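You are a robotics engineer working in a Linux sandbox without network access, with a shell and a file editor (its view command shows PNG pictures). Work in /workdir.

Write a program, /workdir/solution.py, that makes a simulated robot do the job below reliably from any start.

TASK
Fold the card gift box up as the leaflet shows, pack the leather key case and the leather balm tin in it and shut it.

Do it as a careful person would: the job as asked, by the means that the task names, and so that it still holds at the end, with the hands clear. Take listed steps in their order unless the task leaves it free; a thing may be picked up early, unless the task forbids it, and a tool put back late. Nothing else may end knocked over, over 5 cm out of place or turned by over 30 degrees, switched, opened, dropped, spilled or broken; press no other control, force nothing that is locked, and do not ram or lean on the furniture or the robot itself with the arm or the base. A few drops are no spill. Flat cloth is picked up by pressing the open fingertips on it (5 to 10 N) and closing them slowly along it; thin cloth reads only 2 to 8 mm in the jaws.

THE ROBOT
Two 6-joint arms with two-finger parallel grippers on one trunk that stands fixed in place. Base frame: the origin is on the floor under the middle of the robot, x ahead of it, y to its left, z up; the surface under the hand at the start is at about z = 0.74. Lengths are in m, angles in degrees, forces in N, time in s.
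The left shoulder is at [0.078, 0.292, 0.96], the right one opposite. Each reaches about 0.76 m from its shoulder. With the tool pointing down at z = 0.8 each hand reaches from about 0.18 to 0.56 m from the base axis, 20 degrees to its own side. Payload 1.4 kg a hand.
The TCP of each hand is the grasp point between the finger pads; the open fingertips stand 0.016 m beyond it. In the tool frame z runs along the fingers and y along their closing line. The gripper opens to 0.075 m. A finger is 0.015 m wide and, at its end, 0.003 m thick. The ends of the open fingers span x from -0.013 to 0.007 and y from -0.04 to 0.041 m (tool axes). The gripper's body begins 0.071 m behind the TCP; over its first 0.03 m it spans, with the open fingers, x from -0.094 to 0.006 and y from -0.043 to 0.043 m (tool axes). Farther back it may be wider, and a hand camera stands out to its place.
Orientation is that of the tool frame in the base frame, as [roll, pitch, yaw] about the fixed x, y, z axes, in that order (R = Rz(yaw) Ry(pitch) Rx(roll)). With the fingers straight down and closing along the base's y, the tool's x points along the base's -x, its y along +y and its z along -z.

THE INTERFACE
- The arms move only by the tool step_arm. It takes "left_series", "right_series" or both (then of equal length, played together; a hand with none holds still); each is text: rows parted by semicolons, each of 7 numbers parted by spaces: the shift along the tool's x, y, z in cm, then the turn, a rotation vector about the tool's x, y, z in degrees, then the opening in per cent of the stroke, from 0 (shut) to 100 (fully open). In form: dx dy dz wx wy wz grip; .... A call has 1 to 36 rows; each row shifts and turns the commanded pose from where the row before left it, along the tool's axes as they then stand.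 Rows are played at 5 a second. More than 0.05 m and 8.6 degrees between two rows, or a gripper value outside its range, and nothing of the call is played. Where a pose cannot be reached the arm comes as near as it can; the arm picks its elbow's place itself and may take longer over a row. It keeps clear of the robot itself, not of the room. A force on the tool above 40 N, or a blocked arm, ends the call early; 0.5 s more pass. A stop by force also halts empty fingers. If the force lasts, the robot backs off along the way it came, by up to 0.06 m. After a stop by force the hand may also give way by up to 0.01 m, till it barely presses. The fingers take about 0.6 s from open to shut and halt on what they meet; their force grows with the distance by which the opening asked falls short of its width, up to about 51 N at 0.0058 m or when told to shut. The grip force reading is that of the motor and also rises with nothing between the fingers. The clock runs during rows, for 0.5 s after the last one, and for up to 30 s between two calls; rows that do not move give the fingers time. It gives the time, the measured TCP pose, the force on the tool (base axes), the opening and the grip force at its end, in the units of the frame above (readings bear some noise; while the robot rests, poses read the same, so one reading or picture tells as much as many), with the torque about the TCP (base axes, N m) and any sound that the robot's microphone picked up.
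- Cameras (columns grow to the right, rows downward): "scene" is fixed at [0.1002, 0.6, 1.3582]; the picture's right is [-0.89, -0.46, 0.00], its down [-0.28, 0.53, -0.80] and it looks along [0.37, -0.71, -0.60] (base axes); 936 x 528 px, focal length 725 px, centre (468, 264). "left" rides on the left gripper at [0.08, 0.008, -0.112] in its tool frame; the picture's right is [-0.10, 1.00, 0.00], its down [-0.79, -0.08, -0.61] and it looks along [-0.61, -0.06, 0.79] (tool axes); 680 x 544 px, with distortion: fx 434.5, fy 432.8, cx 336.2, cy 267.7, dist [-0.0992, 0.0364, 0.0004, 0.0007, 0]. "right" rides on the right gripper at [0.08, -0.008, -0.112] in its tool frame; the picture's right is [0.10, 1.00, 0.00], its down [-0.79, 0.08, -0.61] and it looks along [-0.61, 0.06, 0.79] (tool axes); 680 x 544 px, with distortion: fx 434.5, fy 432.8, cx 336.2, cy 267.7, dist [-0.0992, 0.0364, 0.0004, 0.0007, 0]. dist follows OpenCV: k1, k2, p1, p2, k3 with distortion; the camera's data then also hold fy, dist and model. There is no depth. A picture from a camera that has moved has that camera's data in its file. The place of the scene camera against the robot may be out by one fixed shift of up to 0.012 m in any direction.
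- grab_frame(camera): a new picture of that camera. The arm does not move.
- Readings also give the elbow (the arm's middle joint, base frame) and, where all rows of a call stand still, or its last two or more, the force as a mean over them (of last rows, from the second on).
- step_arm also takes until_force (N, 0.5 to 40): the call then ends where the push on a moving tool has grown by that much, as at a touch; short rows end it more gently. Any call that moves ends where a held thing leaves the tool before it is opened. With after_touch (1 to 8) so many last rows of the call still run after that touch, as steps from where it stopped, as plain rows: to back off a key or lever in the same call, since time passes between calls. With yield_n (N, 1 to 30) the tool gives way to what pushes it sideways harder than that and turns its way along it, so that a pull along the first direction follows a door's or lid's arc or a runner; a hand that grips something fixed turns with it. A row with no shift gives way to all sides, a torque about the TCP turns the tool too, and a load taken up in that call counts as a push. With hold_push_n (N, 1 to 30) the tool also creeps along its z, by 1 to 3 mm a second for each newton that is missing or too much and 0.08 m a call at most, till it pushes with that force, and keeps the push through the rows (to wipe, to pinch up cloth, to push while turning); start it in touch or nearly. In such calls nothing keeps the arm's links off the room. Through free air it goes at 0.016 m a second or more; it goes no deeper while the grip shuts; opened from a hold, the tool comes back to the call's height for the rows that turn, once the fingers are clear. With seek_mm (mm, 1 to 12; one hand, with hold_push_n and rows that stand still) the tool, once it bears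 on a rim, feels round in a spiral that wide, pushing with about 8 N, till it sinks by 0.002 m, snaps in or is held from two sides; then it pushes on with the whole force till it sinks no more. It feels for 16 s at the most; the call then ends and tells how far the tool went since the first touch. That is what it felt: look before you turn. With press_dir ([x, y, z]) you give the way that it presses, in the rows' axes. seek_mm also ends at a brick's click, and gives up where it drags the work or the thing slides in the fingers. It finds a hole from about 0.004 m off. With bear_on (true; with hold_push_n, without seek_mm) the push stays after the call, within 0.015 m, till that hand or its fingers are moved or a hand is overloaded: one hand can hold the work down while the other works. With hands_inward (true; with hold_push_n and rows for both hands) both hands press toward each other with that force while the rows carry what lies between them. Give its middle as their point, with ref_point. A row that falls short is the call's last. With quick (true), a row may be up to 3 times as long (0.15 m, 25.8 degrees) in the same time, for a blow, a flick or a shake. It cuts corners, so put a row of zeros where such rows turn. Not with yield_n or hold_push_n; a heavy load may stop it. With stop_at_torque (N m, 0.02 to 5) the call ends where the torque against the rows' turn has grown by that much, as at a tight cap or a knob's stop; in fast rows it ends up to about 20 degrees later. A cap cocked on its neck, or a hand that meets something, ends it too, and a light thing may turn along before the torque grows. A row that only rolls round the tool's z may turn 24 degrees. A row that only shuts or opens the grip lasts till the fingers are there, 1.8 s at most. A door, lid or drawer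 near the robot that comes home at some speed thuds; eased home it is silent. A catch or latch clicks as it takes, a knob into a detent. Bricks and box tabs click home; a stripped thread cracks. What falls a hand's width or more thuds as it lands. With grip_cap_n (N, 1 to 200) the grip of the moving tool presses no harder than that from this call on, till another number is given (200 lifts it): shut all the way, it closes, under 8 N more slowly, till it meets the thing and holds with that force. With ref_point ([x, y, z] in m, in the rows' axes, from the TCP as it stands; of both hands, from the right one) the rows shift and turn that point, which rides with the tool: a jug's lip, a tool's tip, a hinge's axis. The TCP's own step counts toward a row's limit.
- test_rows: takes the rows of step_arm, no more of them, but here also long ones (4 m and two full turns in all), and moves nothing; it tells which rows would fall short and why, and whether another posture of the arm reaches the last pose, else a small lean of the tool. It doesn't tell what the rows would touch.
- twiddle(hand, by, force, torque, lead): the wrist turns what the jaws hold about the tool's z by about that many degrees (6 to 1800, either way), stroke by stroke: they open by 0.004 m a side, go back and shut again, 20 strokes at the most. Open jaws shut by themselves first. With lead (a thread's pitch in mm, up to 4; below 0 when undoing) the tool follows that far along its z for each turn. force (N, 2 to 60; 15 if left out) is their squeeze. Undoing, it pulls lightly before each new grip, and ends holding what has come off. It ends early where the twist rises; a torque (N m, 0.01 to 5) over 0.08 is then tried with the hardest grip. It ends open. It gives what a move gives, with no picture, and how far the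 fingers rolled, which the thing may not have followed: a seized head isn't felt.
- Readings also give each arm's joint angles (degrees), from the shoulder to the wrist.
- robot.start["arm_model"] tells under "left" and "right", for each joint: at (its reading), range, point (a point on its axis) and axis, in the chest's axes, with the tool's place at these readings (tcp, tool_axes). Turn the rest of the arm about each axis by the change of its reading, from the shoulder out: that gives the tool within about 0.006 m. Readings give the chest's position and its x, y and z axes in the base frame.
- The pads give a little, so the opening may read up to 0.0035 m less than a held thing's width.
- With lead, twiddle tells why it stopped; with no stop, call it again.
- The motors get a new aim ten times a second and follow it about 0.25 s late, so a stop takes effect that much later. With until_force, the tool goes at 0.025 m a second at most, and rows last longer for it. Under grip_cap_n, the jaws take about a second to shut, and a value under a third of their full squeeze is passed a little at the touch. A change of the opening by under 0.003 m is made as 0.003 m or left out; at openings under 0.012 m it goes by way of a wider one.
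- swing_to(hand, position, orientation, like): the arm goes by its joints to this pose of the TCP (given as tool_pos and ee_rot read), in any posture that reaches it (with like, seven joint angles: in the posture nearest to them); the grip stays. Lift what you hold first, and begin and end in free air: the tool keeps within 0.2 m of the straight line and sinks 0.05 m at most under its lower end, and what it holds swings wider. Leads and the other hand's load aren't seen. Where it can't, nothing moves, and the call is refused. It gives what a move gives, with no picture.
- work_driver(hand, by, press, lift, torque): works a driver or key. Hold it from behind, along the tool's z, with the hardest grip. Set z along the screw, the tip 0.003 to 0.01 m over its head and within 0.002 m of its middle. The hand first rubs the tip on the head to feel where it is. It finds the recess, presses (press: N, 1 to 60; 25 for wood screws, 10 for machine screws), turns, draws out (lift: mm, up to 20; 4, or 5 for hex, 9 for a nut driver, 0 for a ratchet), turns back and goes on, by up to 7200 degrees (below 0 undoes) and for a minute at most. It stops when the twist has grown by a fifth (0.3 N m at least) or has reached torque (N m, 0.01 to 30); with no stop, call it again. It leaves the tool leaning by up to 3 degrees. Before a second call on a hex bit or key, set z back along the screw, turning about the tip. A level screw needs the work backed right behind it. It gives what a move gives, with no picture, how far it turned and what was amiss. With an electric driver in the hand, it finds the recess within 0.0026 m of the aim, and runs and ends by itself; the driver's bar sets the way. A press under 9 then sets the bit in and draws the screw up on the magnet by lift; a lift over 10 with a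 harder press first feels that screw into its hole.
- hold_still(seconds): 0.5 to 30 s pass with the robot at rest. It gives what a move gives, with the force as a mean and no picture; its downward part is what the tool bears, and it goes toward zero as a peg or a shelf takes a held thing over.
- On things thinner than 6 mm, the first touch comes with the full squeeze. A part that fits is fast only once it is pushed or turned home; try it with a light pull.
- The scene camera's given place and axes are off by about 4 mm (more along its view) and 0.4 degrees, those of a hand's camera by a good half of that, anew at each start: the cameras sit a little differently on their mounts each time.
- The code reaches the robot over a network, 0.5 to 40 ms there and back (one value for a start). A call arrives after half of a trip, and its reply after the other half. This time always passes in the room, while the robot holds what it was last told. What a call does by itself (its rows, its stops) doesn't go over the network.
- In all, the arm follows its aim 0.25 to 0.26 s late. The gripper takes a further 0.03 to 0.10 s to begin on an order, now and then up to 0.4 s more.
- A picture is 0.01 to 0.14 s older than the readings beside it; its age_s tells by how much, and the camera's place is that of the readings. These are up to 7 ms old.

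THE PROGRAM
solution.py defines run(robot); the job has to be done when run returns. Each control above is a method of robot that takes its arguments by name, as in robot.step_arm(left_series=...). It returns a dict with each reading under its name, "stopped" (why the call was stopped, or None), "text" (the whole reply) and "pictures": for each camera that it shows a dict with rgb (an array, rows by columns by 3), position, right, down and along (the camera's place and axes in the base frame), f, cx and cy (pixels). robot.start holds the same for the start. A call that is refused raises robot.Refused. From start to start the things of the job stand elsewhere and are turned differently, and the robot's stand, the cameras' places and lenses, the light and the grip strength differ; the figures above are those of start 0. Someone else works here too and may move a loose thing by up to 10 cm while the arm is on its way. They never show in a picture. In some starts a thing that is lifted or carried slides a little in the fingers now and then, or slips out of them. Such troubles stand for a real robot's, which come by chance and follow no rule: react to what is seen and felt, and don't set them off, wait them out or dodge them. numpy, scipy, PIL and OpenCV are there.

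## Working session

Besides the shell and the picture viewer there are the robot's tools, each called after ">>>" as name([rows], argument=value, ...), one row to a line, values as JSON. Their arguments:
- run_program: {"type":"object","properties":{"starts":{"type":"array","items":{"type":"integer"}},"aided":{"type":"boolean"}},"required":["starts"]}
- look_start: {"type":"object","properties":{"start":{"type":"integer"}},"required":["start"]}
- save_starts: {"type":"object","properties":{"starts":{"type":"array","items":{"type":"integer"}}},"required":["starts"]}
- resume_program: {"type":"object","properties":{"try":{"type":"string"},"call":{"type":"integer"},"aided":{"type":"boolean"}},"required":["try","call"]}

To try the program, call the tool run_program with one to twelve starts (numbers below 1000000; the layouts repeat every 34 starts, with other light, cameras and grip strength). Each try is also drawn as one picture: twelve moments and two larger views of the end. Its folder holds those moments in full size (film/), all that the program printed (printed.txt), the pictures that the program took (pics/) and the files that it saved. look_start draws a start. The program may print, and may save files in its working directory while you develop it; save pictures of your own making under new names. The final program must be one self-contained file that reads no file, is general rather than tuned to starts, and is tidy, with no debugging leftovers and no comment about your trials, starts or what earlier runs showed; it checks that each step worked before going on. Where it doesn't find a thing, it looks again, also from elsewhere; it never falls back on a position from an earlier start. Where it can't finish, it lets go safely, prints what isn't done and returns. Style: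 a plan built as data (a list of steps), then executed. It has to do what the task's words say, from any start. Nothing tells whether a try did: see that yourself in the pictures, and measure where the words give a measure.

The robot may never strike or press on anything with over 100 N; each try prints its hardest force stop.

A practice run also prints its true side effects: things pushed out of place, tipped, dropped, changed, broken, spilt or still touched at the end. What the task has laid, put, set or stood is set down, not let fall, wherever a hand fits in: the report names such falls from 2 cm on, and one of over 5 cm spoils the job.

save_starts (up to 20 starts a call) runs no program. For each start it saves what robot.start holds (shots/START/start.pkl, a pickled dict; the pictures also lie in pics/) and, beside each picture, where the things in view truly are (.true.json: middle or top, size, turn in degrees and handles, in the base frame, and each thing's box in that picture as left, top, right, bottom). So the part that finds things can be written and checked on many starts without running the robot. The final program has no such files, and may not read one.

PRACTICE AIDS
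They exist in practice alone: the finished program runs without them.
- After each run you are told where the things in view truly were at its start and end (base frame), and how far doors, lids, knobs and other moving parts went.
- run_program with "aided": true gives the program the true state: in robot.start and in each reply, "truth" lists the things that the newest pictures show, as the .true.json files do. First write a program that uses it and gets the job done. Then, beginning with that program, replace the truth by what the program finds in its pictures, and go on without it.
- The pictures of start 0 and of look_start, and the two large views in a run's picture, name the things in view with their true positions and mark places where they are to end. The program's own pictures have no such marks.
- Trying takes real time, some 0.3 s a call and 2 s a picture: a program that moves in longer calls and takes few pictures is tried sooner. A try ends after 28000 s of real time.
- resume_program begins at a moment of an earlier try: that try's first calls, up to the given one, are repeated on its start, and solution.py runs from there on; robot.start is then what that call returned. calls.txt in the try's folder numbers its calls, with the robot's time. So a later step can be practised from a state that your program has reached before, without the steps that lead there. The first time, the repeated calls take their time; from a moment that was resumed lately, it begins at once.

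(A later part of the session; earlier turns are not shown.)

```bash
cd /workdir; cat src/c_*.py src/d_*.py
```

```text
# ---------------------------------------------------------------- the box

# The box's frame lies in the middle of the base's card, with y toward the lid.
# A panel hangs on its parent by a hinge; out is the way from the hinge over the flat panel.
Panel = namedtuple('Panel', 'parent hinge out outline')
CARD = 3.0


def both_halves(half):
    return half + [(-x, y) for x, y in half[::-1]]


PANELS = {
    'base': Panel(None, None, None, both_halves([(86.5, -66.5), (86.5, 66.5)])),
    'front': Panel('base', (0, -66.5), (0, -1), both_halves([(88, -117.5), (88, -66.5)])),
    'top': Panel('front', (0, -117.5), (0, -1), both_halves([(84.3, -124.5), (84.3, -121), (88, -121), (88, -117.5)])),
    'inner': Panel('top', (0, -124.5), (0, -1), both_halves(
        [(30.5, -175.8), (32, -178.7), (64.5, -178.7), (66, -175.8), (81.2, -175.8), (84.1, -124.5)])),
    'back': Panel('base', (0, 66.5), (0, 1), both_halves([(87, 66.5), (87, 118)])),
    'lid': Panel('back', (0, 118), (0, 1), both_halves([(83, 118), (83, 240.5)])),
    'flap': Panel('lid', (0, 240.5), (0, 1), both_halves([(77.5, 240.5), (65.5, 283.5)])),
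}
for _mark, _s in (('+', 1), ('-', -1)):
    for _name, _parent, _hinge, _out, _outline in (
            ('side', 'base', (86.5, 0), (1, 0), [(86.5, -65.5), (138, -65.5), (138, 64), (86.5, 64)]),
            ('front ear', 'side' + _mark, (113, -63.5), (0, -1),
             [(90.4, -125.3), (126, -125.3), (136.2, -106), (136.2, -63.5), (90.4, -63.5)]),
            ('back ear', 'side' + _mark, (113, 63.5), (0, 1),
             [(90.5, 63.5), (136.2, 63.5), (136.2, 102), (126, 121), (90.5, 121)]),
            ('wing', 'lid', (82.5, 195), (1, 0),
             [(82.5, 124), (88, 124.8), (94.2, 127.2), (100.3, 132.1), (107.5, 140.1), (116.5, 153.7),
              (125.4, 170), (125.4, 218), (82.5, 233)])):
        PANELS[_name + _mark] = Panel(_parent, (_hinge[0] * _s, _hinge[1]), (_out[0] * _s, _out[1]),
                                      [(x * _s, y) for x, y in _outline][::_s])
OUTLINES = {name: np.c_[panel.outline, np.zeros(len(panel.outline))] for name, panel in PANELS.items()}


class Box:
    """Where the box lies, how far each of its creases is bent, and which panel rests on the table."""

    def __init__(self, place, angles=None, resting='base'):
        self.place, self.resting = place, resting
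        self.angles = dict.fromkeys(list(PANELS)[1:], 0.0) | (angles or {})

    def at(self, place, resting=None):
        return Box(place, self.angles, resting or self.resting)

    def bent(self, angles):
        return Box(self.place, self.angles | angles, self.resting)

    def panels(self):
        poses = {'base': np.eye(4)}
        for name, angle in self.angles.items():
            parent, hinge, out, _ = PANELS[name]
            poses[name] = poses[parent] @ turn((out[1], -out[0], 0), angle, np.array([*hinge, 0.0]))
        ground = self.place @ inv(poses[self.resting])
        return {name: ground @ T for name, T in poses.items()}

    def outlines(self):
        return [carry(T, OUTLINES[name]) for name, T in self.panels().items()]

    def corners(self):
        return np.vstack(self.outlines())

    @property
    def top(self):
        return self.corners()[:, 2].max() - TABLE

    @property
    def tilt(self):
        return self.angles['back'] if self.resting == 'back' else 0.0

    def crease(self, name):
        """A frame on the crease, fixed to the parent: x along it, y out over the flat panel, z up from it."""
        parent, hinge, out, _ = PANELS[name]
        return self.panels()[parent] @ shift(*hinge) @ turn(Z, bearing(*out) - 90)


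def box_at(x, y, yaw):
    return on_table(x, y, yaw, CARD / 2)


# ---------------------------------------------------------------- seeing

FINGER = np.array([(x, y, z) for x0, x1, thick, z in ((-5, 5, 2.3, 0), (-9, 6, 2.6, -3), (-30, 6, 6.3, -27),
                                                      (-75, 6, 22, -70), (-94, 6, 22, -86))
                   for x in (x0, x1) for y in (0, thick)], float)
FINGER_EDGES = [((5.7, 2.3, -2.7), (6.2, 6.35, -27.2), 14), ((4.7, 0.6, -0.2), (4.7, 2.0, -0.2), 8),
                ((2.7, 0, -0.2), (-4.3, 0, -0.2), 6), ((-9.2, 0, -3.2), (-24.1, 0, -22.2), 14)]
FAR_SEARCH = (50, 40, 30, 20, 12, 8, 5, 3, 3)         # how far to look for an edge, round by round, in pixels
SLOTS = [[(x0, -64), (x0, -59.4), (x1, -59.4), (x1, -64)] for x0, x1 in ((29.5, 66), (-66, -29.5))]


def hand_parts(side, gap):
    """Convex parts that make up a hand: the fingers, the body, the wrist, the camera's arm and the camera."""
    finger, y = FINGER + (0, gap / 2, 0), 8 * SIGN[side]
    return [finger, finger * (1, -1, 1), block((-94, 6), (-43, 43), (-116, -86)),
            block((-75, -13), (-31, 31), (-215, -116)), block((0, 85), (y - 9, y + 9), (-143, -127)),
            block((68, 100), (y - 15, y + 15), (-149, -115))]


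def arm_parts(side, hand, gap):
    """Convex parts that make up an arm, in the base frame."""
    links = link_poses(side, solve_joints(side, hand)[0])
    return [carry(hand, part) for part in hand_parts(side, gap)] + [
        carry(links[1], block((-45, 45), (-45, 45), (-40, 300))), carry(links[2], block((-95, -5), (-40, 40), (0, 270))),
        carry(links[3], block((-45, 45), (-40, 40), (-30, 110)))]


def filled(part):
    """A convex part's corners and points between them."""
    first, second = np.triu_indices(len(part), 1)
    return np.vstack([part] + [part[first] + share * (part[second] - part[first]) for share in (.25, .5, .75)])


class View:
    """A picture, the pose of its camera, and a mask of what the robot hides in it.

    redness counts from the tint of the table's wood; pale is 1 where something less red shows, such as card.
    """

    def __init__(self, picture, camera=None):
        self.rgb = picture['rgb']
        self.focal = np.array([picture['f'], picture.get('fy', picture['f'])])
        self.centre = np.array([picture['cx'], picture['cy']]) - 0.5
        self.distortion = np.array(picture.get('dist', np.zeros(5)), float)
        if camera is None:
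            u, _, v = np.linalg.svd(np.array([picture[axis] for axis in ('right', 'down', 'along')], float).T)
            camera = pose(np.array(picture['position']) * 1000, u @ v)
        self.camera = camera
        self.hidden = np.zeros(self.rgb.shape[:2], np.uint8)
        red, self.light, _ = cv2.split(cv2.GaussianBlur(self.rgb.astype(np.float32), (0, 0), 0.8))
        tint = cv2.GaussianBlur(np.log((red + 3) / (self.light + 3)), (0, 0), 0.8)
        counts, tints = np.histogram(tint[self.light > 22], 31, (0.24, 0.55))
        self.redness = tint - tints[np.convolve(counts, (1, 2, 3, 2, 1), 'same').argmax()] - 0.005
        self.pale = ramp(-self.redness, 0.08, 0.2)

    def project(self, points, camera=None):
        seen = carry(inv(self.camera if camera is None else camera), points)
        flat = seen[..., :2] / np.maximum(seen[..., 2:], 1.0)
        r2 = np.minimum((flat**2).sum(-1, keepdims=True), 2.0)
        k1, k2 = self.distortion[:2]
        return flat * (1 + k1 * r2 + k2 * r2**2) * self.focal + self.centre

    def rays(self, pixels):
        bent = flat = (np.asarray(pixels, float) - self.centre) / self.focal
        k1, k2 = self.distortion[:2]
        for _ in range(6):
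            r2 = np.minimum((flat**2).sum(-1, keepdims=True), 2.0)
            flat = bent / (1 + k1 * r2 + k2 * r2**2)
        return unit(np.concatenate([flat, np.ones_like(flat[..., :1])], -1) @ self.camera[:3, :3].T)

    def at(self, image, points):
        """What a layer of the picture holds where these points show; NaN where they don't."""
        pixels = self.project(points)
        shown = (sample(self.hidden, pixels, 1) == 0) & (carry(inv(self.camera), points)[..., 2] > 40)
        return np.where(shown, sample(image, pixels), np.nan)

    def hide(self, parts, margin):
        mask = np.zeros_like(self.hidden)
        for part in parts:
            points = filled(part)
            ahead = points[carry(inv(self.camera), points)[:, 2] > 15]
            if len(ahead) > 2:
                cv2.fillConvexPoly(mask, cv2.convexHull(self.project(ahead).clip(-5000, 5000).astype(np.int32)), 1)
        self.hidden |= cv2.dilate(mask, np.ones((2 * margin + 1,) * 2, np.uint8))


def sample(image, pixels, outside=None):
    pixels = pixels.astype(np.float32)
    if outside is None:
        return cv2.remap(image, pixels[..., 0], pixels[..., 1], cv2.INTER_LINEAR, borderMode=cv2.BORDER_REPLICATE)
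    return cv2.remap(image, pixels[..., 0], pixels[..., 1], cv2.INTER_NEAREST, borderValue=outside)


def nearest_edges(image, hidden, pixels, normals, reach, falling, least):
    """Looks along each normal for an edge; where falling is set, only for one from bright to dark."""
    steps = np.arange(-reach - 2, reach + 3)
    line = pixels[:, None] + steps[None, :, None] * normals[:, None]
    values, masked = sample(image, line), sample(hidden, line, 1)[:, 1:-1] > 0
    slope = values[:, :-2] - values[:, 2:]
    slope = np.where(falling[:, None], slope, np.abs(slope))
    peak = (slope[:, 1:-1] >= slope[:, :-2]) & (slope[:, 1:-1] > slope[:, 2:]) & ~masked[:, 1:-1]
    score = np.where(peak, np.minimum(slope[:, 1:-1], 2.5 * least[:, None]) * (1 - 0.5 * np.abs(steps[2:-2]) / reach), 0)
    row, best = np.arange(len(pixels)), score.argmax(1) + 1
    a, b, c = slope[row, best - 1], slope[row, best], slope[row, best + 1]
    offset = steps[1:-1][best] + 0.5 * (a - c) / np.minimum(a - 2 * b + c, -1e-6)
    return offset, (score.max(1) > 0) & (b > least) & ~masked[:, reach + 1]


def outline_points(outline, spacing=4.0):
    """Points along a polygon that runs counterclockwise, and their outward normals."""
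    corners, points, normals = np.array(outline, float), [], []
    for a, b in zip(corners, np.roll(corners, -1, 0)):
        length, along = norm(b - a), unit(b - a)
        if length >= 4:
            for run in np.linspace(1.5, length - 1.5, max(2, int(length / spacing))):
                points.append([*(a + along * run), 0])
                normals.append([along[1], -along[0], 0])
    return np.array(points), np.array(normals)


def rim_points():
    rims = [(name, panel.outline) for name, panel in PANELS.items()] + [('base', slot) for slot in SLOTS]
    found = [outline_points(outline) for _, outline in rims]
    owner = np.concatenate([[list(PANELS).index(name)] * len(points) for (name, _), (points, _) in zip(rims, found)])
    in_slot = np.arange(len(owner)) >= sum(len(points) for points, _ in found[:len(PANELS)])
    return np.vstack([points for points, _ in found]), np.vstack([normals for _, normals in found]), owner, in_slot


RIM, RIM_NORMAL, RIM_OWNER, IN_SLOT = rim_points()
HULLS = [outline_points(cv2.convexHull(np.float32(panel.outline))[:, 0], 1000) for panel in PANELS.values()]


def ranges_to_card(box, origin, rays):
    """How far each ray goes to each panel."""
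    ranges = []
    for T, (points, normals) in zip(box.panels().values(), HULLS):
        start, ways = carry(inv(T), origin), rays @ T[:3, :3]
        nearest = np.full(len(rays), np.inf)
        for face in (-CARD / 2, CARD / 2):
            far = (face - start[2]) / np.where(np.abs(ways[:, 2]) < 1e-6, 1e-6, ways[:, 2])
            inside = ((start + far[:, None] * ways) @ normals.T < (points * normals).sum(1)).all(1) & (far > 0)
            nearest = np.where(inside, np.minimum(nearest, far), nearest)
        ranges.append(nearest)
    return np.array(ranges)


Edges = namedtuple('Edges', 'owner local pixels normals bare')


def place_points(box, owner, local):
    T = np.array(list(box.panels().values()))[owner]
    return np.einsum('nij,nj->ni', T[:, :3, :3], local) + T[:, :3, 3]


def visible_edges(view, box, camera, clear=2.0):
    """The box's outlines as a camera would see them; bare marks those with no card behind them."""
    eye = camera[:3, 3]
    eyes = np.array([carry(inv(T), eye) for T in box.panels().values()])[RIM_OWNER] - RIM
    rim_shows = ((eyes * RIM_NORMAL).sum(1) > 0) & ~IN_SLOT
    level = np.sign(eyes[:, 2:]) * np.where(rim_shows, -1, 1)[:, None] * Z
    local = RIM + level * CARD / 2
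    along = np.cross(Z, RIM_NORMAL)
    across = unit(np.cross(eyes, along))
    across *= np.sign((across * (RIM_NORMAL + level * ~IN_SLOT[:, None])).sum(1, keepdims=True))
    points = place_points(box, RIM_OWNER, local)
    distance = norm(points - eye, axis=1)
    beside = place_points(box, RIM_OWNER, local + across * (clear * distance / view.focal[0])[:, None])
    ranges = ranges_to_card(box, eye, unit(beside - eye))
    ranges[RIM_OWNER, np.arange(len(RIM))] = np.inf
    behind = ranges.min(0) - distance
    pixels = view.project(points, camera)
    tangents = view.project(place_points(box, RIM_OWNER, local + along), camera) - pixels
    normals = unit(tangents[:, ::-1] * (1, -1))
    normals *= np.sign((normals * (view.project(beside, camera) - pixels)).sum(1, keepdims=True))
    shown = (behind > 14) & (sample(view.hidden, pixels[None], 1)[0] == 0) & (carry(inv(camera), points)[:, 2] > 40)
    return Edges(RIM_OWNER[shown], local[shown], pixels[shown], normals[shown], np.isinf(behind[shown]))


Fit = namedtuple('Fit', 'box camera share scatter')


def fit_box(view, box, place_spread, camera_spread, angle_spreads, reaches):
    """Moves the box, its creases and the camera, each within its spread, till the box's edges meet the picture's.

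    share tells how many of the edges that should show were met; scatter is the covariance of
    the box's place (3), the camera's (6) and the creases.
    """
    names = list(angle_spreads)
    spread = np.array([place_spread[0]] * 2 + [place_spread[1]] + [camera_spread[0]] * 3 + [camera_spread[1]] * 3
                      + list(angle_spreads.values()), float)

    def state(x):
        place = box.place @ shift(x[0], x[1]) @ turn(Z, x[2])
        return (box.at(place).bent({name: box.angles[name] + by for name, by in zip(names, x[9:])}),
                view.camera @ twist(x[3:9]))

    x, image = np.zeros(len(spread)), view.light / max(np.percentile(view.light, 85), 20)
    for reach in reaches:
        now, camera = state(x)
        edges = visible_edges(view, now, camera, 2.0 if reach < 6 else 8.0)
        if len(edges.owner) < 30:
            return Fit(box, view.camera, 0.0, np.diag(spread**2))
        offset, found = nearest_edges(image, view.hidden, edges.pixels, edges.normals, reach, edges.bare,
                                      np.where(edges.bare, 0.1, 0.04))
        slopes = []
        for step in np.eye(len(x)) * 0.01:
            moved, eye = state(x + step)
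            pixels = view.project(place_points(moved, edges.owner, edges.local), eye)
            slopes.append(((pixels - edges.pixels) * edges.normals).sum(1) / 0.01)
        slopes, change = np.array(slopes).T, np.zeros(len(x))
        trust = found * np.where(edges.bare, 1.0, 0.25) / (0.4 * reach)**2
        for tight in (0.6, 0.6, 0.3, 0.2, 0.2, 0.2):
            weight = trust / (1 + ((offset - slopes @ change) / (reach * tight))**2)
            normal = slopes.T @ (slopes * weight[:, None]) + np.diag(spread**-2)
            change = np.linalg.solve(normal, slopes.T @ (weight * offset) - x / spread**2)
        x = x + change
    met = found & (np.abs(offset - slopes @ change) < 1.5)
    return Fit(*state(x), met[edges.bare].sum() / max(edges.bare.sum(), 60), inv(normal))


def lens_offset(views, side, gap):
    """How far the camera sits off its given place, from where the fingers show in all its views."""
    points, along = [], []
    for mirror in ((1, 1, 1), (1, -1, 1)):
        for a, b, count in FINGER_EDGES:
            points += list((np.linspace(a, b, count) + (0, gap / 2, 0)) * mirror)
            along += [unit(np.subtract(b, a)) * mirror] * count
    points, along = np.array(points), np.array(along)
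    middles = np.outer(np.sign(points[:, 1]), (0, gap / 2 + 1, 0)) - 15 * Z
    view, red = views[0], np.percentile([view.rgb[..., 0] for view in views], 85, axis=0)
    image = -0.7 * np.log(cv2.GaussianBlur(red.astype(np.float32), (0, 0), 0.8) + 25)
    moved, everywhere = np.zeros(3), np.ones(len(points), bool)
    for reach in (28, 16, 8, 4, 3):
        camera = pose(moved) @ lens_mount(side)
        pixels = view.project(points, camera)
        normals = unit((view.project(points + 0.1 * along, camera) - pixels)[:, ::-1] * (1, -1))
        normals *= np.sign((normals * (pixels - view.project(middles, camera))).sum(1, keepdims=True))
        offset, found = nearest_edges(image, np.zeros_like(view.hidden), pixels, normals, reach, everywhere,
                                      0.12 * everywhere)
        if found.sum() < 20:
            return np.zeros(3)
        slopes = np.array([((view.project(points - 0.01 * step, camera) - pixels) * normals).sum(1) / 0.01
                           for step in np.eye(3)]).T
        change = np.zeros(3)
        for tight in (0.6, 0.6, 0.2, 0.2, 0.2, 0.2):
            weight = found / (1 + ((offset - slopes @ change) / (reach * tight))**2)
            change = np.linalg.solve(slopes.T @ (slopes * weight[:, None]) + np.eye(3) * (reach / 50)**2,
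                                     slopes.T @ (weight * offset))
        moved = moved + change
    return moved
```

```bash
cd /workdir; cat src/e_*.py src/f_*.py
```

```text
# ---------------------------------------------------------------- finding things

Shape = namedtuple('Shape', 'length width height rounding')
THINGS = {'balm tin': Shape(52.0, 52.0, 21.0, 26.0), 'key case': Shape(100.0, 48.0, 20.0, 8.0)}
LEAFLET_WIDTH, LEAFLET_LEAN = 430.0, 30.0

# The table's near and left edges, and the middle of the leaflet's lower edge with x pointing away from the robot.
Table = namedtuple('Table', 'near left leaflet')


def plan_points(pitch, height=0.0):
    x, y = np.meshgrid(np.arange(60, 860, pitch), np.arange(-600, 660, pitch))
    return np.dstack([x, y, np.full_like(x, TABLE + height, float)])


def pale_plan(views, points):
    """The table seen from above: 1 where it is pale, -1 on wood, 0 where the views don't tell."""
    layers = np.array([view.at(view.pale, points) for view in views]) * 2 - 1
    return np.nansum(layers, 0) / np.maximum(np.isfinite(layers).sum(0), 1)


def best_match(layers, points, pattern, yaws, allowed=True):
    """Where, and turned how, the layers of a plan agree best with the weights that pattern(x, y) gives."""
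    pitch, (radius, weights) = points[0, 1, 0] - points[0, 0, 0], pattern
    x, y = np.meshgrid(*[np.arange(-(radius // pitch), radius // pitch + 1) * pitch] * 2)
    best = (-np.inf, None)
    for yaw in yaws:
        kernels = weights(x * cos(yaw) + y * sin(yaw), y * cos(yaw) - x * sin(yaw))
        score = sum(cv2.filter2D(np.nan_to_num(layer).astype(np.float32), -1, kernel.astype(np.float32),
                                 borderType=cv2.BORDER_CONSTANT) for layer, kernel in zip(layers, kernels))
        score = np.where(allowed, score, -np.inf)
        spot = np.unravel_index(score.argmax(), score.shape)
        if score[spot] > best[0]:
            best = (score[spot], on_table(*points[spot][:2], yaw))
    return best


def mean_over(region):
    return region / max(region.sum(), 1)


def beyond_blank(x, y):
    """How far points of the box's frame lie outside the flat blank; below 0 inside."""
    blank = np.zeros((800, 800), np.uint8)
    for outline in OUTLINES.values():
        cv2.fillPoly(blank, [np.int32(outline[:, :2] + 400)], 1)
    blank = cv2.morphologyEx(blank, cv2.MORPH_CLOSE, np.ones((7, 7), np.uint8))
    depth = cv2.distanceTransform(1 - blank, cv2.DIST_L2, 3) - cv2.distanceTransform(blank, cv2.DIST_L2, 3)
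    return sample(depth, np.dstack([x, y]) + 400)


def blank_weights(x, y):
    beyond = beyond_blank(x, y)
    return [mean_over(beyond < 0) + mean_over((beyond < 0) & (beyond > -30)) - 2 * mean_over((beyond > 0) & (beyond < 30))]


def leaflet_weights(x, y):
    face = (x > 0) & (x < 50) & (abs(y) < LEAFLET_WIDTH / 2)
    return [mean_over(face) - mean_over((x > -35) & (x < 12) & (abs(y) < LEAFLET_WIDTH / 2 + 45) & ~face)]


def case_weights(x, y):
    from_seam = np.maximum(abs(x) - 45, abs(y) - 18.5)
    return [0.35 * (mean_over(from_seam < -3) - mean_over(abs(from_seam - 28) < 4)),
            0.65 * (mean_over(abs(from_seam) < 1.6) - mean_over(abs(abs(from_seam) - 6) < 2))]


def tin_weights(x, y):
    radius = np.hypot(x, y)
    return [0.6 * (mean_over(radius < 21.5) - mean_over((radius > 23) & (radius < 33))),
            0.4 * (mean_over(radius < 26) - mean_over((radius > 28) & (radius < 36)))]


def find_blank(views):
    """The flat blank, roughly, from cameras that may look some degrees off. None if it doesn't show."""
    points = plan_points(6)
    plan = pale_plan(views, points)
    score, place = best_match([plan], points, (330, blank_weights), range(0, 360, 6))
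    if score < 1.0:
        return None
    ends = [Box(place @ shift(z=CARD / 2) @ turn(Z, flip, np.array([0, 52, 0.0]))) for flip in (0, 180)]
    return max(ends, key=lambda box: sum(fit_box(view, box, (0.01, 0.01), (15, 5), {}, FAR_SEARCH).share**2
                                         for view in views))


def find_table(views, blank):
    """The table's edges and the leaflet, with the flat blank left out. None if they don't show."""
    points = plan_points(4)
    plan = pale_plan(views, points) * (beyond_blank(*carry(inv(blank.place), points)[..., :2].transpose(2, 0, 1)) > 22)
    x, y = points[0, :, 0], points[:, 0, 1]
    near = x[np.cumsum(plan[abs(y) < 380].sum(0) * (x < 480)).argmax()]
    left = y[np.cumsum(-plan[:, (x > near + 30) & (x < near + 300)].sum(1) - 0.1).argmax()]
    allowed = (points[..., 0] > near + 250) & (abs(points[..., 1]) < 350)
    score, leaflet = best_match([plan], points, (270, leaflet_weights), range(-24, 25, 2), allowed)
    return Table(near, left, leaflet) if score > 0.9 else None


def find_thing(view, name, table, height=0.0):
    """The key case or the tin in a picture, and how well it matches, from 0 to 1."""
    points = plan_points(2, THINGS[name].height + height)
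    allowed = (points[..., 0] > table.near) & (points[..., 1] < table.left) & (to_leaflet(table, points) > 15)
    if name == 'balm tin':
        layers = [view.at(layer, points) for layer in (ramp(-view.redness, 0.45, 0.65), view.pale)]
        return best_match(layers, points, (40, tin_weights), [0], allowed)
    bright = cv2.morphologyEx(np.log(view.light + 3), cv2.MORPH_TOPHAT, np.ones((11, 11), np.uint8))
    layers = [view.at(layer, points) for layer in (ramp(view.redness, 0.04, 0.2), ramp(bright, 0.1, 0.5))]
    rough = yaw_of(best_match(layers, points, (92, case_weights), range(0, 180, 6), allowed)[1])
    return best_match(layers, points, (92, case_weights), rough + np.arange(-3, 4, 1.5), allowed)


def to_leaflet(table, points):
    """How far points lie from the leaflet; below 0 behind its face."""
    x, y, z = np.moveaxis(carry(inv(table.leaflet), points), -1, 0)
    ahead, beside = z * sin(LEAFLET_LEAN) - x * cos(LEAFLET_LEAN), abs(y) - LEAFLET_WIDTH / 2 - 25
    return np.where(beside > 0, np.hypot(np.maximum(ahead, 0), beside), ahead)


def to_thing(name, place, points):
    """How far points lie from the key case or the tin, seen from above."""
    length, width, _, rounding = THINGS[name]
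    beyond = np.abs(carry(inv(place), points)[:, :2]) - np.array([length, width]) / 2 + rounding
    return norm(np.maximum(beyond, 0), axis=1) - rounding


class Silhouette:
    """Rates a box by how well it covers what is pale on the table, and no wood, in a picture."""

    SCALE = 4

    def __init__(self, view, table, things):
        rows, columns = np.array(view.hidden.shape) // self.SCALE
        pixels = (np.dstack(np.meshgrid(np.arange(columns), np.arange(rows))) + 0.5) * self.SCALE - 0.5
        rays, eye = view.rays(pixels), view.camera[:3, 3]
        ground = eye + rays * ((TABLE - eye[2]) / np.minimum(rays[..., 2], -0.02))[..., None]
        on_wood = ((ground[..., 0] > table.near + 12) & (ground[..., 1] < table.left - 15) & (ground[..., 1] > -560)
                   & (carry(inv(table.leaflet), ground)[..., 0] < -15))
        shown = sample(view.hidden, pixels, 1) == 0
        for name, place in things.items():
            shown &= norm(np.cross(carry(place, 10 * Z) - eye, rays), axis=-1) > THINGS[name].length / 2 + 12
        pale = cv2.resize(view.pale, (columns, rows), interpolation=cv2.INTER_AREA)
        self.view, self.votes = view, np.float32((pale * on_wood - (1 - pale)) * shown)

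    def cover(self, box):
        mask, outlines = np.zeros(self.votes.shape, np.uint8), box.outlines()
        pixels = ((self.view.project(np.vstack(outlines)) + 0.5) / self.SCALE - 0.5).clip(-2000, 2000)
        for polygon in np.split(np.int32(pixels * 16), np.cumsum([len(outline) for outline in outlines])[:-1]):
            cv2.fillPoly(mask, [polygon], 1, shift=4)
        return mask

    def score(self, box):
        return float((self.votes * self.cover(box)).sum())

    def misfit(self, box):
        """The share of the box, and of what is pale, that lies well off the other."""
        cover = self.cover(box) > 0
        wrong = np.uint8(np.where(cover, self.votes < -0.5, self.votes > 0.5))
        return cv2.erode(wrong, np.ones((3, 3), np.uint8)).sum() / max((self.votes > 0.5).sum(), 1500)


def rim_score(view, box):
    """How much of the box's outlines that should show meets an edge in the picture."""
    edges = visible_edges(view, box, view.camera)
    if not len(edges.owner):
        return 0.0
    least = np.full(len(edges.owner), 0.12)
    offset, found = nearest_edges(np.log(view.light + 8), view.hidden, edges.pixels, edges.normals, 8, least < 0, least)
    return (found * np.exp(-(offset / 5)**2) - 0.25).sum()


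def track_box(view, silhouette, box, place_spread, angle_spreads):
    """Searches about the box as it was known, within the spreads, for the one that the picture shows."""
    names, rng = list(angle_spreads), np.random.default_rng(0)
    spread = np.array([place_spread[0], *place_spread, *angle_spreads.values()], float)
    middle = carry(inv(box.place), box.corners().mean(0)) * (1, 1, 0)

    def state(x):
        x = x * spread
        return box.at(box.place @ shift(x[0], x[1]) @ turn(Z, x[2], middle)).bent(
            {name: max(box.angles[name] + by, 0) for name, by in zip(names, x[3:])})

    def merit(x):
        return silhouette.score(state(x)) - 12 * np.log1p(x**2).sum()

    best, scatter = np.zeros(len(spread)), np.eye(len(spread)) * 3
    for _ in range(10):
        tries = np.vstack([best, rng.multivariate_normal(best, scatter, 70)])
        tries = tries[np.argsort([-merit(x) for x in tries])[:12]]
        scatter = 0.25 * scatter + 0.75 * (tries - best).T @ (tries - best) / len(tries)
        best = tries[:6].mean(0)
    for k in range(3, len(spread)):
        tries = [best + np.eye(len(spread))[k] * by / spread[k]
                 for by in np.arange(-(3 * spread[k] // 4), 3 * spread[k] // 4 + 1) * 4]
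        best = max(tries, key=lambda x: merit(x) + 3 * rim_score(view, state(x)))
    return fit_box(view, state(best), (3, 1), (0.7, 0.2), dict.fromkeys(names, 3.0), (12, 8, 5, 3, 3))


# ---------------------------------------------------------------- the workplace

PLATE = (np.array([-100, -470, 780]), np.array([130, 470, 880]))      # under the robot's shoulders
PLACE_SPREAD = np.array([15, 15, 3.0])
SIGHT = unit((-0.4, 0, 0.92))           # in the tool's axes, the middle of what the fingers leave free of a picture
OVERVIEWS = [((300, 330, 1000), 190, 8), ((300, 150, 1000), 180, 5), ((390, 130, 990), 100, 10)]
MISFIT = 0.1                            # a box that fits a picture worse than this is not the one it shows

Stance = namedtuple('Stance', 'arm q bend')
Sight = namedtuple('Sight', 'stance camera whiten')


def sights_of(views, blank):
    """Where the cameras were against the flat blank, and how surely, in the views that show it well."""
    model_doubt = np.diag([0.5] * 3 + [0.1] * 3)**2
    fits = [(view, fit_box(view, blank, (0.01, 0.01), (15, 5), {}, FAR_SEARCH)) for view in views]
    return [Sight(view.stance, inv(blank.place) @ fit.camera, inv(np.linalg.cholesky(fit.scatter[3:9, 3:9] + model_doubt)))
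            for view, fit in fits if fit.share > 0.85]


def fit_flaws(arms, sights, place):
    """Finds the arms' flaws. Returns the blank's place and how badly the sights agree."""
    def placed(x):
        return place @ shift(x[-3], x[-2]) @ turn(Z, x[-1])

    def misses(x):
        parts = []
        for (arm, q, bend), camera, whiten in sights:
            flaws = x[15 * arms.index(arm):][:15]
            parts.append(whiten @ untwist(inv(placed(x) @ camera) @ arm.pose_at(q, bend, flaws) @ arm.mount(flaws)))
        return np.r_[np.ravel(parts), x / np.r_[np.tile(FLAW_SPREAD, len(arms)), PLACE_SPREAD]]

    x = np.zeros(15 * len(arms) + 3)
    miss = misses(x)
    slopes = np.array([(misses(step) - miss) / 1e-3 for step in np.eye(len(x)) * 1e-3]).T
    for round_ in range(6):
        weight = np.ones(len(miss)) if round_ < 2 else 1 / np.sqrt(1 + (miss / 2.5)**2)
        x = x - np.linalg.lstsq(slopes * weight[:, None], miss * weight, rcond=None)[0]
        miss = misses(x)
    for i, arm in enumerate(arms):
        arm.flaws = x[15 * i:][:15]
        arm.aim = arm.aim._replace(pose=arm.pose_at(arm.goal))
    return placed(x), np.sqrt(np.mean(miss[:-len(x)]**2))


def between_arms(left, right):
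    """How much room is left between the arms, with the hands at these poses."""
    clouds = []
    for side, T in (('left', left), ('right', right)):
        parts = arm_parts(side, T, 20)
        clouds.append([np.vstack(parts[:2]), np.vstack([filled(part) for part in parts[2:6]]),
                       np.vstack([filled(part) for part in parts[6:]])])
    needed = ((20, 28, 40), (28, 40, 45), (40, 45, 45))
    return min(cKDTree(ours).query(theirs)[0].min() - needed[i][k]
               for i, ours in enumerate(clouds[0]) for k, theirs in enumerate(clouds[1]))


def looking(side, point, height, *how):
    """The hand, so high over the table, whose camera has the point well in view."""
    T = hand_pose((0, 0, TABLE + height), *how)
    eye, sight = (T @ lens_mount(side))[:3, 3], T[:3, :3] @ SIGHT
    return shift(*(point - eye - sight * (point[2] - eye[2]) / sight[2])[:2]) @ T


def homeward(arm, point):
    return bearing(*(shoulder(arm.side) - point)[:2])


class Bench:
    """The robot at its table, with what it knows of the things on it."""

    def __init__(self, robot):
        self.rig = Rig(robot)
        self.left, self.right = self.rig.left, self.rig.right
        self.box, self.table, self.things = None, None, {}
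        self.attempt = 0

    def other(self, arm):
        return self.right if arm is self.left else self.left

    def room(self, arm, T, gap=STROKE):
        """How much room, in mm or degrees, a pose leaves to the arm's limits, the robot, the table and the leaflet."""
        q, margin = arm.joints_for(T)
        if margin < 0:
            return margin
        parts = arm_parts(arm.side, T, gap)
        points = np.vstack([filled(part) for part in parts[2:6]] + parts[:2] + parts[7:])
        read = carry(link_poses(arm.side, q)[-1] @ inv(T), points)
        plate = norm(np.maximum(np.maximum(PLATE[0] - read, read - PLATE[1]), 0), axis=1).min() - 34
        off = read - shoulder(arm.side)
        plate = min(plate, np.hypot(norm(off[:, :2], axis=1), np.maximum(off[:, 2] - 40, 0) * 1.5).min() - 85)
        leaflet = to_leaflet(self.table, points).min() - 10 if self.table else np.inf
        return min(2 * margin, plate, leaflet, np.vstack(parts[2:])[:, 2].min() - TABLE - 6)

    def roomiest(self, arm, options, poses_for, beside=(), enough=12.0):
        """The first option whose poses leave enough room, else the one that leaves the most; and that room.

        beside lists poses that the other hand takes meanwhile.
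        """
        best, most = None, -np.inf
        for option in options:
            least = np.inf
            for T in poses_for(option):
                least = min(least, self.room(arm, T))
                for U in beside:
                    if least > most:
                        least = min(least, between_arms(*((T, U) if arm is self.left else (U, T))))
                if least <= most:
                    break
            if least > most:
                best, most = option, least
            if most >= enough:
                break
        return best, most

    def choose(self, arm, options, poses_for, beside=(), enough=12.0):
        option, room = self.roomiest(arm, options, poses_for, beside, enough)
        if room < 0:
            raise Failure('the %s hand cannot reach there' % arm.side)
        return option

    def over(self, arm, T, height):
        """The pose lifted to a height above the table, and drawn in or out as far as the reach asks."""
        rise = max(TABLE + height - T[2, 3], 0)
        inward = unit((shoulder(arm.side) - T[:3, 3]) * (1, 1, 0))
        poses = [pose(rise * (Z + share * inward)) @ T for share in (0, 0.15, -0.15, 0.3, -0.3, 0.5)]
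        return max(poses, key=lambda U: min(self.room(arm, U), 10))

    def travel(self, arm, T, gap=None):
        """A way that rises, swings over what stands on the table and comes down on T."""
        way, height = Way(arm), max(100, self.box.top + 35) if self.box else 230
        way.to(self.over(arm, way.last.pose, height), push=0 * Z)
        return way.swing(self.over(arm, T, height), gap).to(T)

    def park(self, *arms):
        homes = {arm: hand_pose((230, 450 * SIGN[arm.side], 950), 180 + 40 * SIGN[arm.side]) for arm in arms}
        ways = [self.travel(arm, T) for arm, T in homes.items() if apart(arm.aim.pose, T)[0] > 30]
        if ways:
            self.rig.play(*ways)

    def hover(self, arm, point, heading=None, height=135.0):
        """Parks the other hand and brings this one's camera over a point, turned as near to heading as it reaches."""
        heading = homeward(arm, point) if heading is None else heading
        height = max(height, self.box.top + 30)
        options = [(heading + by, dip) for by in (0, 25, -25, 50, -50, 90, -90, 135, -135, 180) for dip in (0, 12, 24, 36)]
        how = self.choose(arm, options, lambda how: [looking(arm.side, point, height, *how)])
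        self.park(self.other(arm))
        self.rig.play(self.travel(arm, looking(arm.side, point, height, *how), STROKE).wait(2), grip_cap_n=SQUEEZE)

    def view(self, arm):
        view = View(self.rig.picture(arm.side), arm.pose @ arm.mount())
        view.stance = Stance(arm, arm.q, arm.bend)
        own = hand_parts(arm.side, arm.gap)[:3] + [block((9,), (-62, 62), (-105, -80))]
        view.hide([carry(arm.pose, part) for part in own], 12)
        other = self.other(arm)
        view.hide(arm_parts(other.side, other.pose, other.gap), 15)
        return view

    def overview(self):
        """Pictures of the whole table from both hands, from other places at each attempt."""
        arms, views = (self.left, self.right), []
        aside = np.array([(0, 0, 0), (50, 0, -10), (-25, 40, 0), (70, 60, -15)])[self.attempt % 4]
        for tip, heading, dip in OVERVIEWS:
            self.rig.play(*[self.travel(arm, hand_pose((tip + aside) * (1, SIGN[arm.side], 1), heading * SIGN[arm.side], dip),
                                        0).wait(2) for arm in arms])
            views += [self.view(arm) for arm in arms]
        return views

    def survey_poses(self, arm, count=8):
        """Poses as unlike as can be from which the hand's camera sees the blank."""
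        rng, middle, found = np.random.default_rng(1 + self.attempt), carry(self.box.place, (0, 30, 0)), []
        for _ in range(1500):
            how = homeward(arm, middle) + rng.uniform(-110, 110), rng.uniform(-30, 35), rng.uniform(-35, 35)
            if hand_pose((0, 0, 0), *how)[2, :3] @ SIGHT < -0.55:
                T = looking(arm.side, middle + np.r_[rng.uniform(-60, 60, 2), 0], rng.uniform(85, 140), *how)
                if self.room(arm, T) > 25:
                    found.append(T)
            if len(found) == 50:
                break
        if len(found) < count:
            raise Failure('the %s hand cannot look at the blank' % arm.side)
        joints = np.array([arm.joints_for(T)[0] for T in found])
        scaled, picks = joints / joints.std(0), [int(joints[:, 5].argmin())]
        while len(picks) < count:
            picks.append(int(norm(scaled[:, None] - scaled[picks], axis=2).min(1).argmax()))
        return [found[i] for i in sorted(picks, key=lambda i: joints[i, 5])]

    def calibrate(self, sights, overview):
        """Learns from the sights where the hands truly are, and then where the blank, the table and the leaflet lie."""
        if len(sights) < 2:
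            raise Failure('the blank does not show well')
        place, miss = fit_flaws([self.left, self.right], sights, self.box.place)
        for view in overview:
            arm, q, bend = view.stance
            view.camera = arm.pose_at(q, bend) @ arm.mount()
        self.box = Box(place)
        self.table = find_table(overview, self.box)
        if self.table is None:
            raise Failure('the leaflet does not show')
        return miss

    def survey(self):
        """Finds everything on the table, and calibrates the arms by looking at the flat blank from many sides."""
        self.box = None
        overview = self.overview()
        self.box = find_blank(overview)
        if self.box is None:
            raise Failure('the blank does not show')
        sights = sights_of(overview, self.box)
        self.calibrate(sights, overview)
        for arm in (self.right, self.left):
            self.park(self.other(arm))
            views = []
            for T in self.survey_poses(arm):
                self.rig.play((Way(arm).swing(T) if views else self.travel(arm, T, STROKE)).wait(2))
                views.append(self.view(arm))
            more = sights_of(views, self.box)
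            if len(more) < 5:
                raise Failure('the blank does not show well')
            sights += more
            arm.lens = lens_offset(views, arm.side, arm.gap)
        if self.calibrate(sights, overview) > 2.5:
            raise Failure('the views of the blank disagree')
        for name in THINGS:
            score, place = max((find_thing(view, name, self.table) for view in overview), key=lambda match: match[0])
            if score > 0.28:
                self.things[name] = place

    def find(self, name, height=0.0):
        """Looks for a thing from near by: where it was last seen, then all over the table."""
        points = [self.things.pop(name)[:3, 3]] if name in self.things else []
        points += [np.array([self.table.near + x, y, TABLE]) for y in (300, 130, 400, -40) for x in (110, 260)]
        for _ in range(len(points) + 3):
            point = points.pop(0)
            self.hover(self.left, point)
            score, place = find_thing(self.view(self.left), name, self.table, height)
            if score > 0.4 and norm((place[:3, 3] - point)[:2]) < 70:
                self.things[name] = place
                return place
            points.insert(0, place[:3, 3]) if score > 0.33 and norm((place[:3, 3] - point)[:2]) > 30 else points.append(point)
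        raise Failure('the %s does not show' % name)

    def look(self, arm, boxes, spread, creases):
        """Searches a hand's picture about each of the boxes. Takes the best find if it fits, and tells whether."""
        view = self.view(arm)
        silhouette = Silhouette(view, self.table, self.things)
        seen = max((track_box(view, silhouette, box, spread, creases).box for box in boxes), key=silhouette.score)
        if silhouette.misfit(seen) > MISFIT or silhouette.score(seen) < 500:
            return False
        news = {name: seen.angles[name] - self.box.angles[name] for name in creases}
        self.box = seen.bent({name: self.box.angles[name] + by * ramp(abs(by), 0, 16) for name, by in news.items()})
        return True

    def inspect(self, arm, creases=(), heading=None, doubt=12.0):
        """Measures where the box lies and how far the named creases are bent."""
        panels = self.box.panels()
        point = np.mean([carry(panels[name], OUTLINES[name].mean(0)) for name in (self.box.resting, *creases)], 0)
        self.hover(arm, point, heading)
        if not self.look(arm, [self.box], (10, 3), dict.fromkeys(creases, doubt)):
            self.relocate(creases, arm)
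            self.hover(arm, carry(self.box.panels()[self.box.resting] @ inv(panels[self.box.resting]), point), heading)
            self.look(arm, [self.box], (10, 3), dict.fromkeys(creases, doubt))

    def relocate(self, creases, first):
        """Looks for the box from high up and from several sides, in case it was moved or has tipped."""
        middle = self.box.corners().mean(0)
        restings = ('base', 'back') if 20 < self.box.angles['back'] < 70 else ('base',)
        for reach in (0, 100, -100):
            for arm in (first, self.other(first)):
                self.hover(arm, middle + reach * SIGN[arm.side] * Y, height=220)
                if self.look(arm, [self.box.at(self.box.place, resting) for resting in restings], (35, 10),
                             dict.fromkeys(creases, 30.0)):
                    return
        raise Failure('the box does not show as it should')
```

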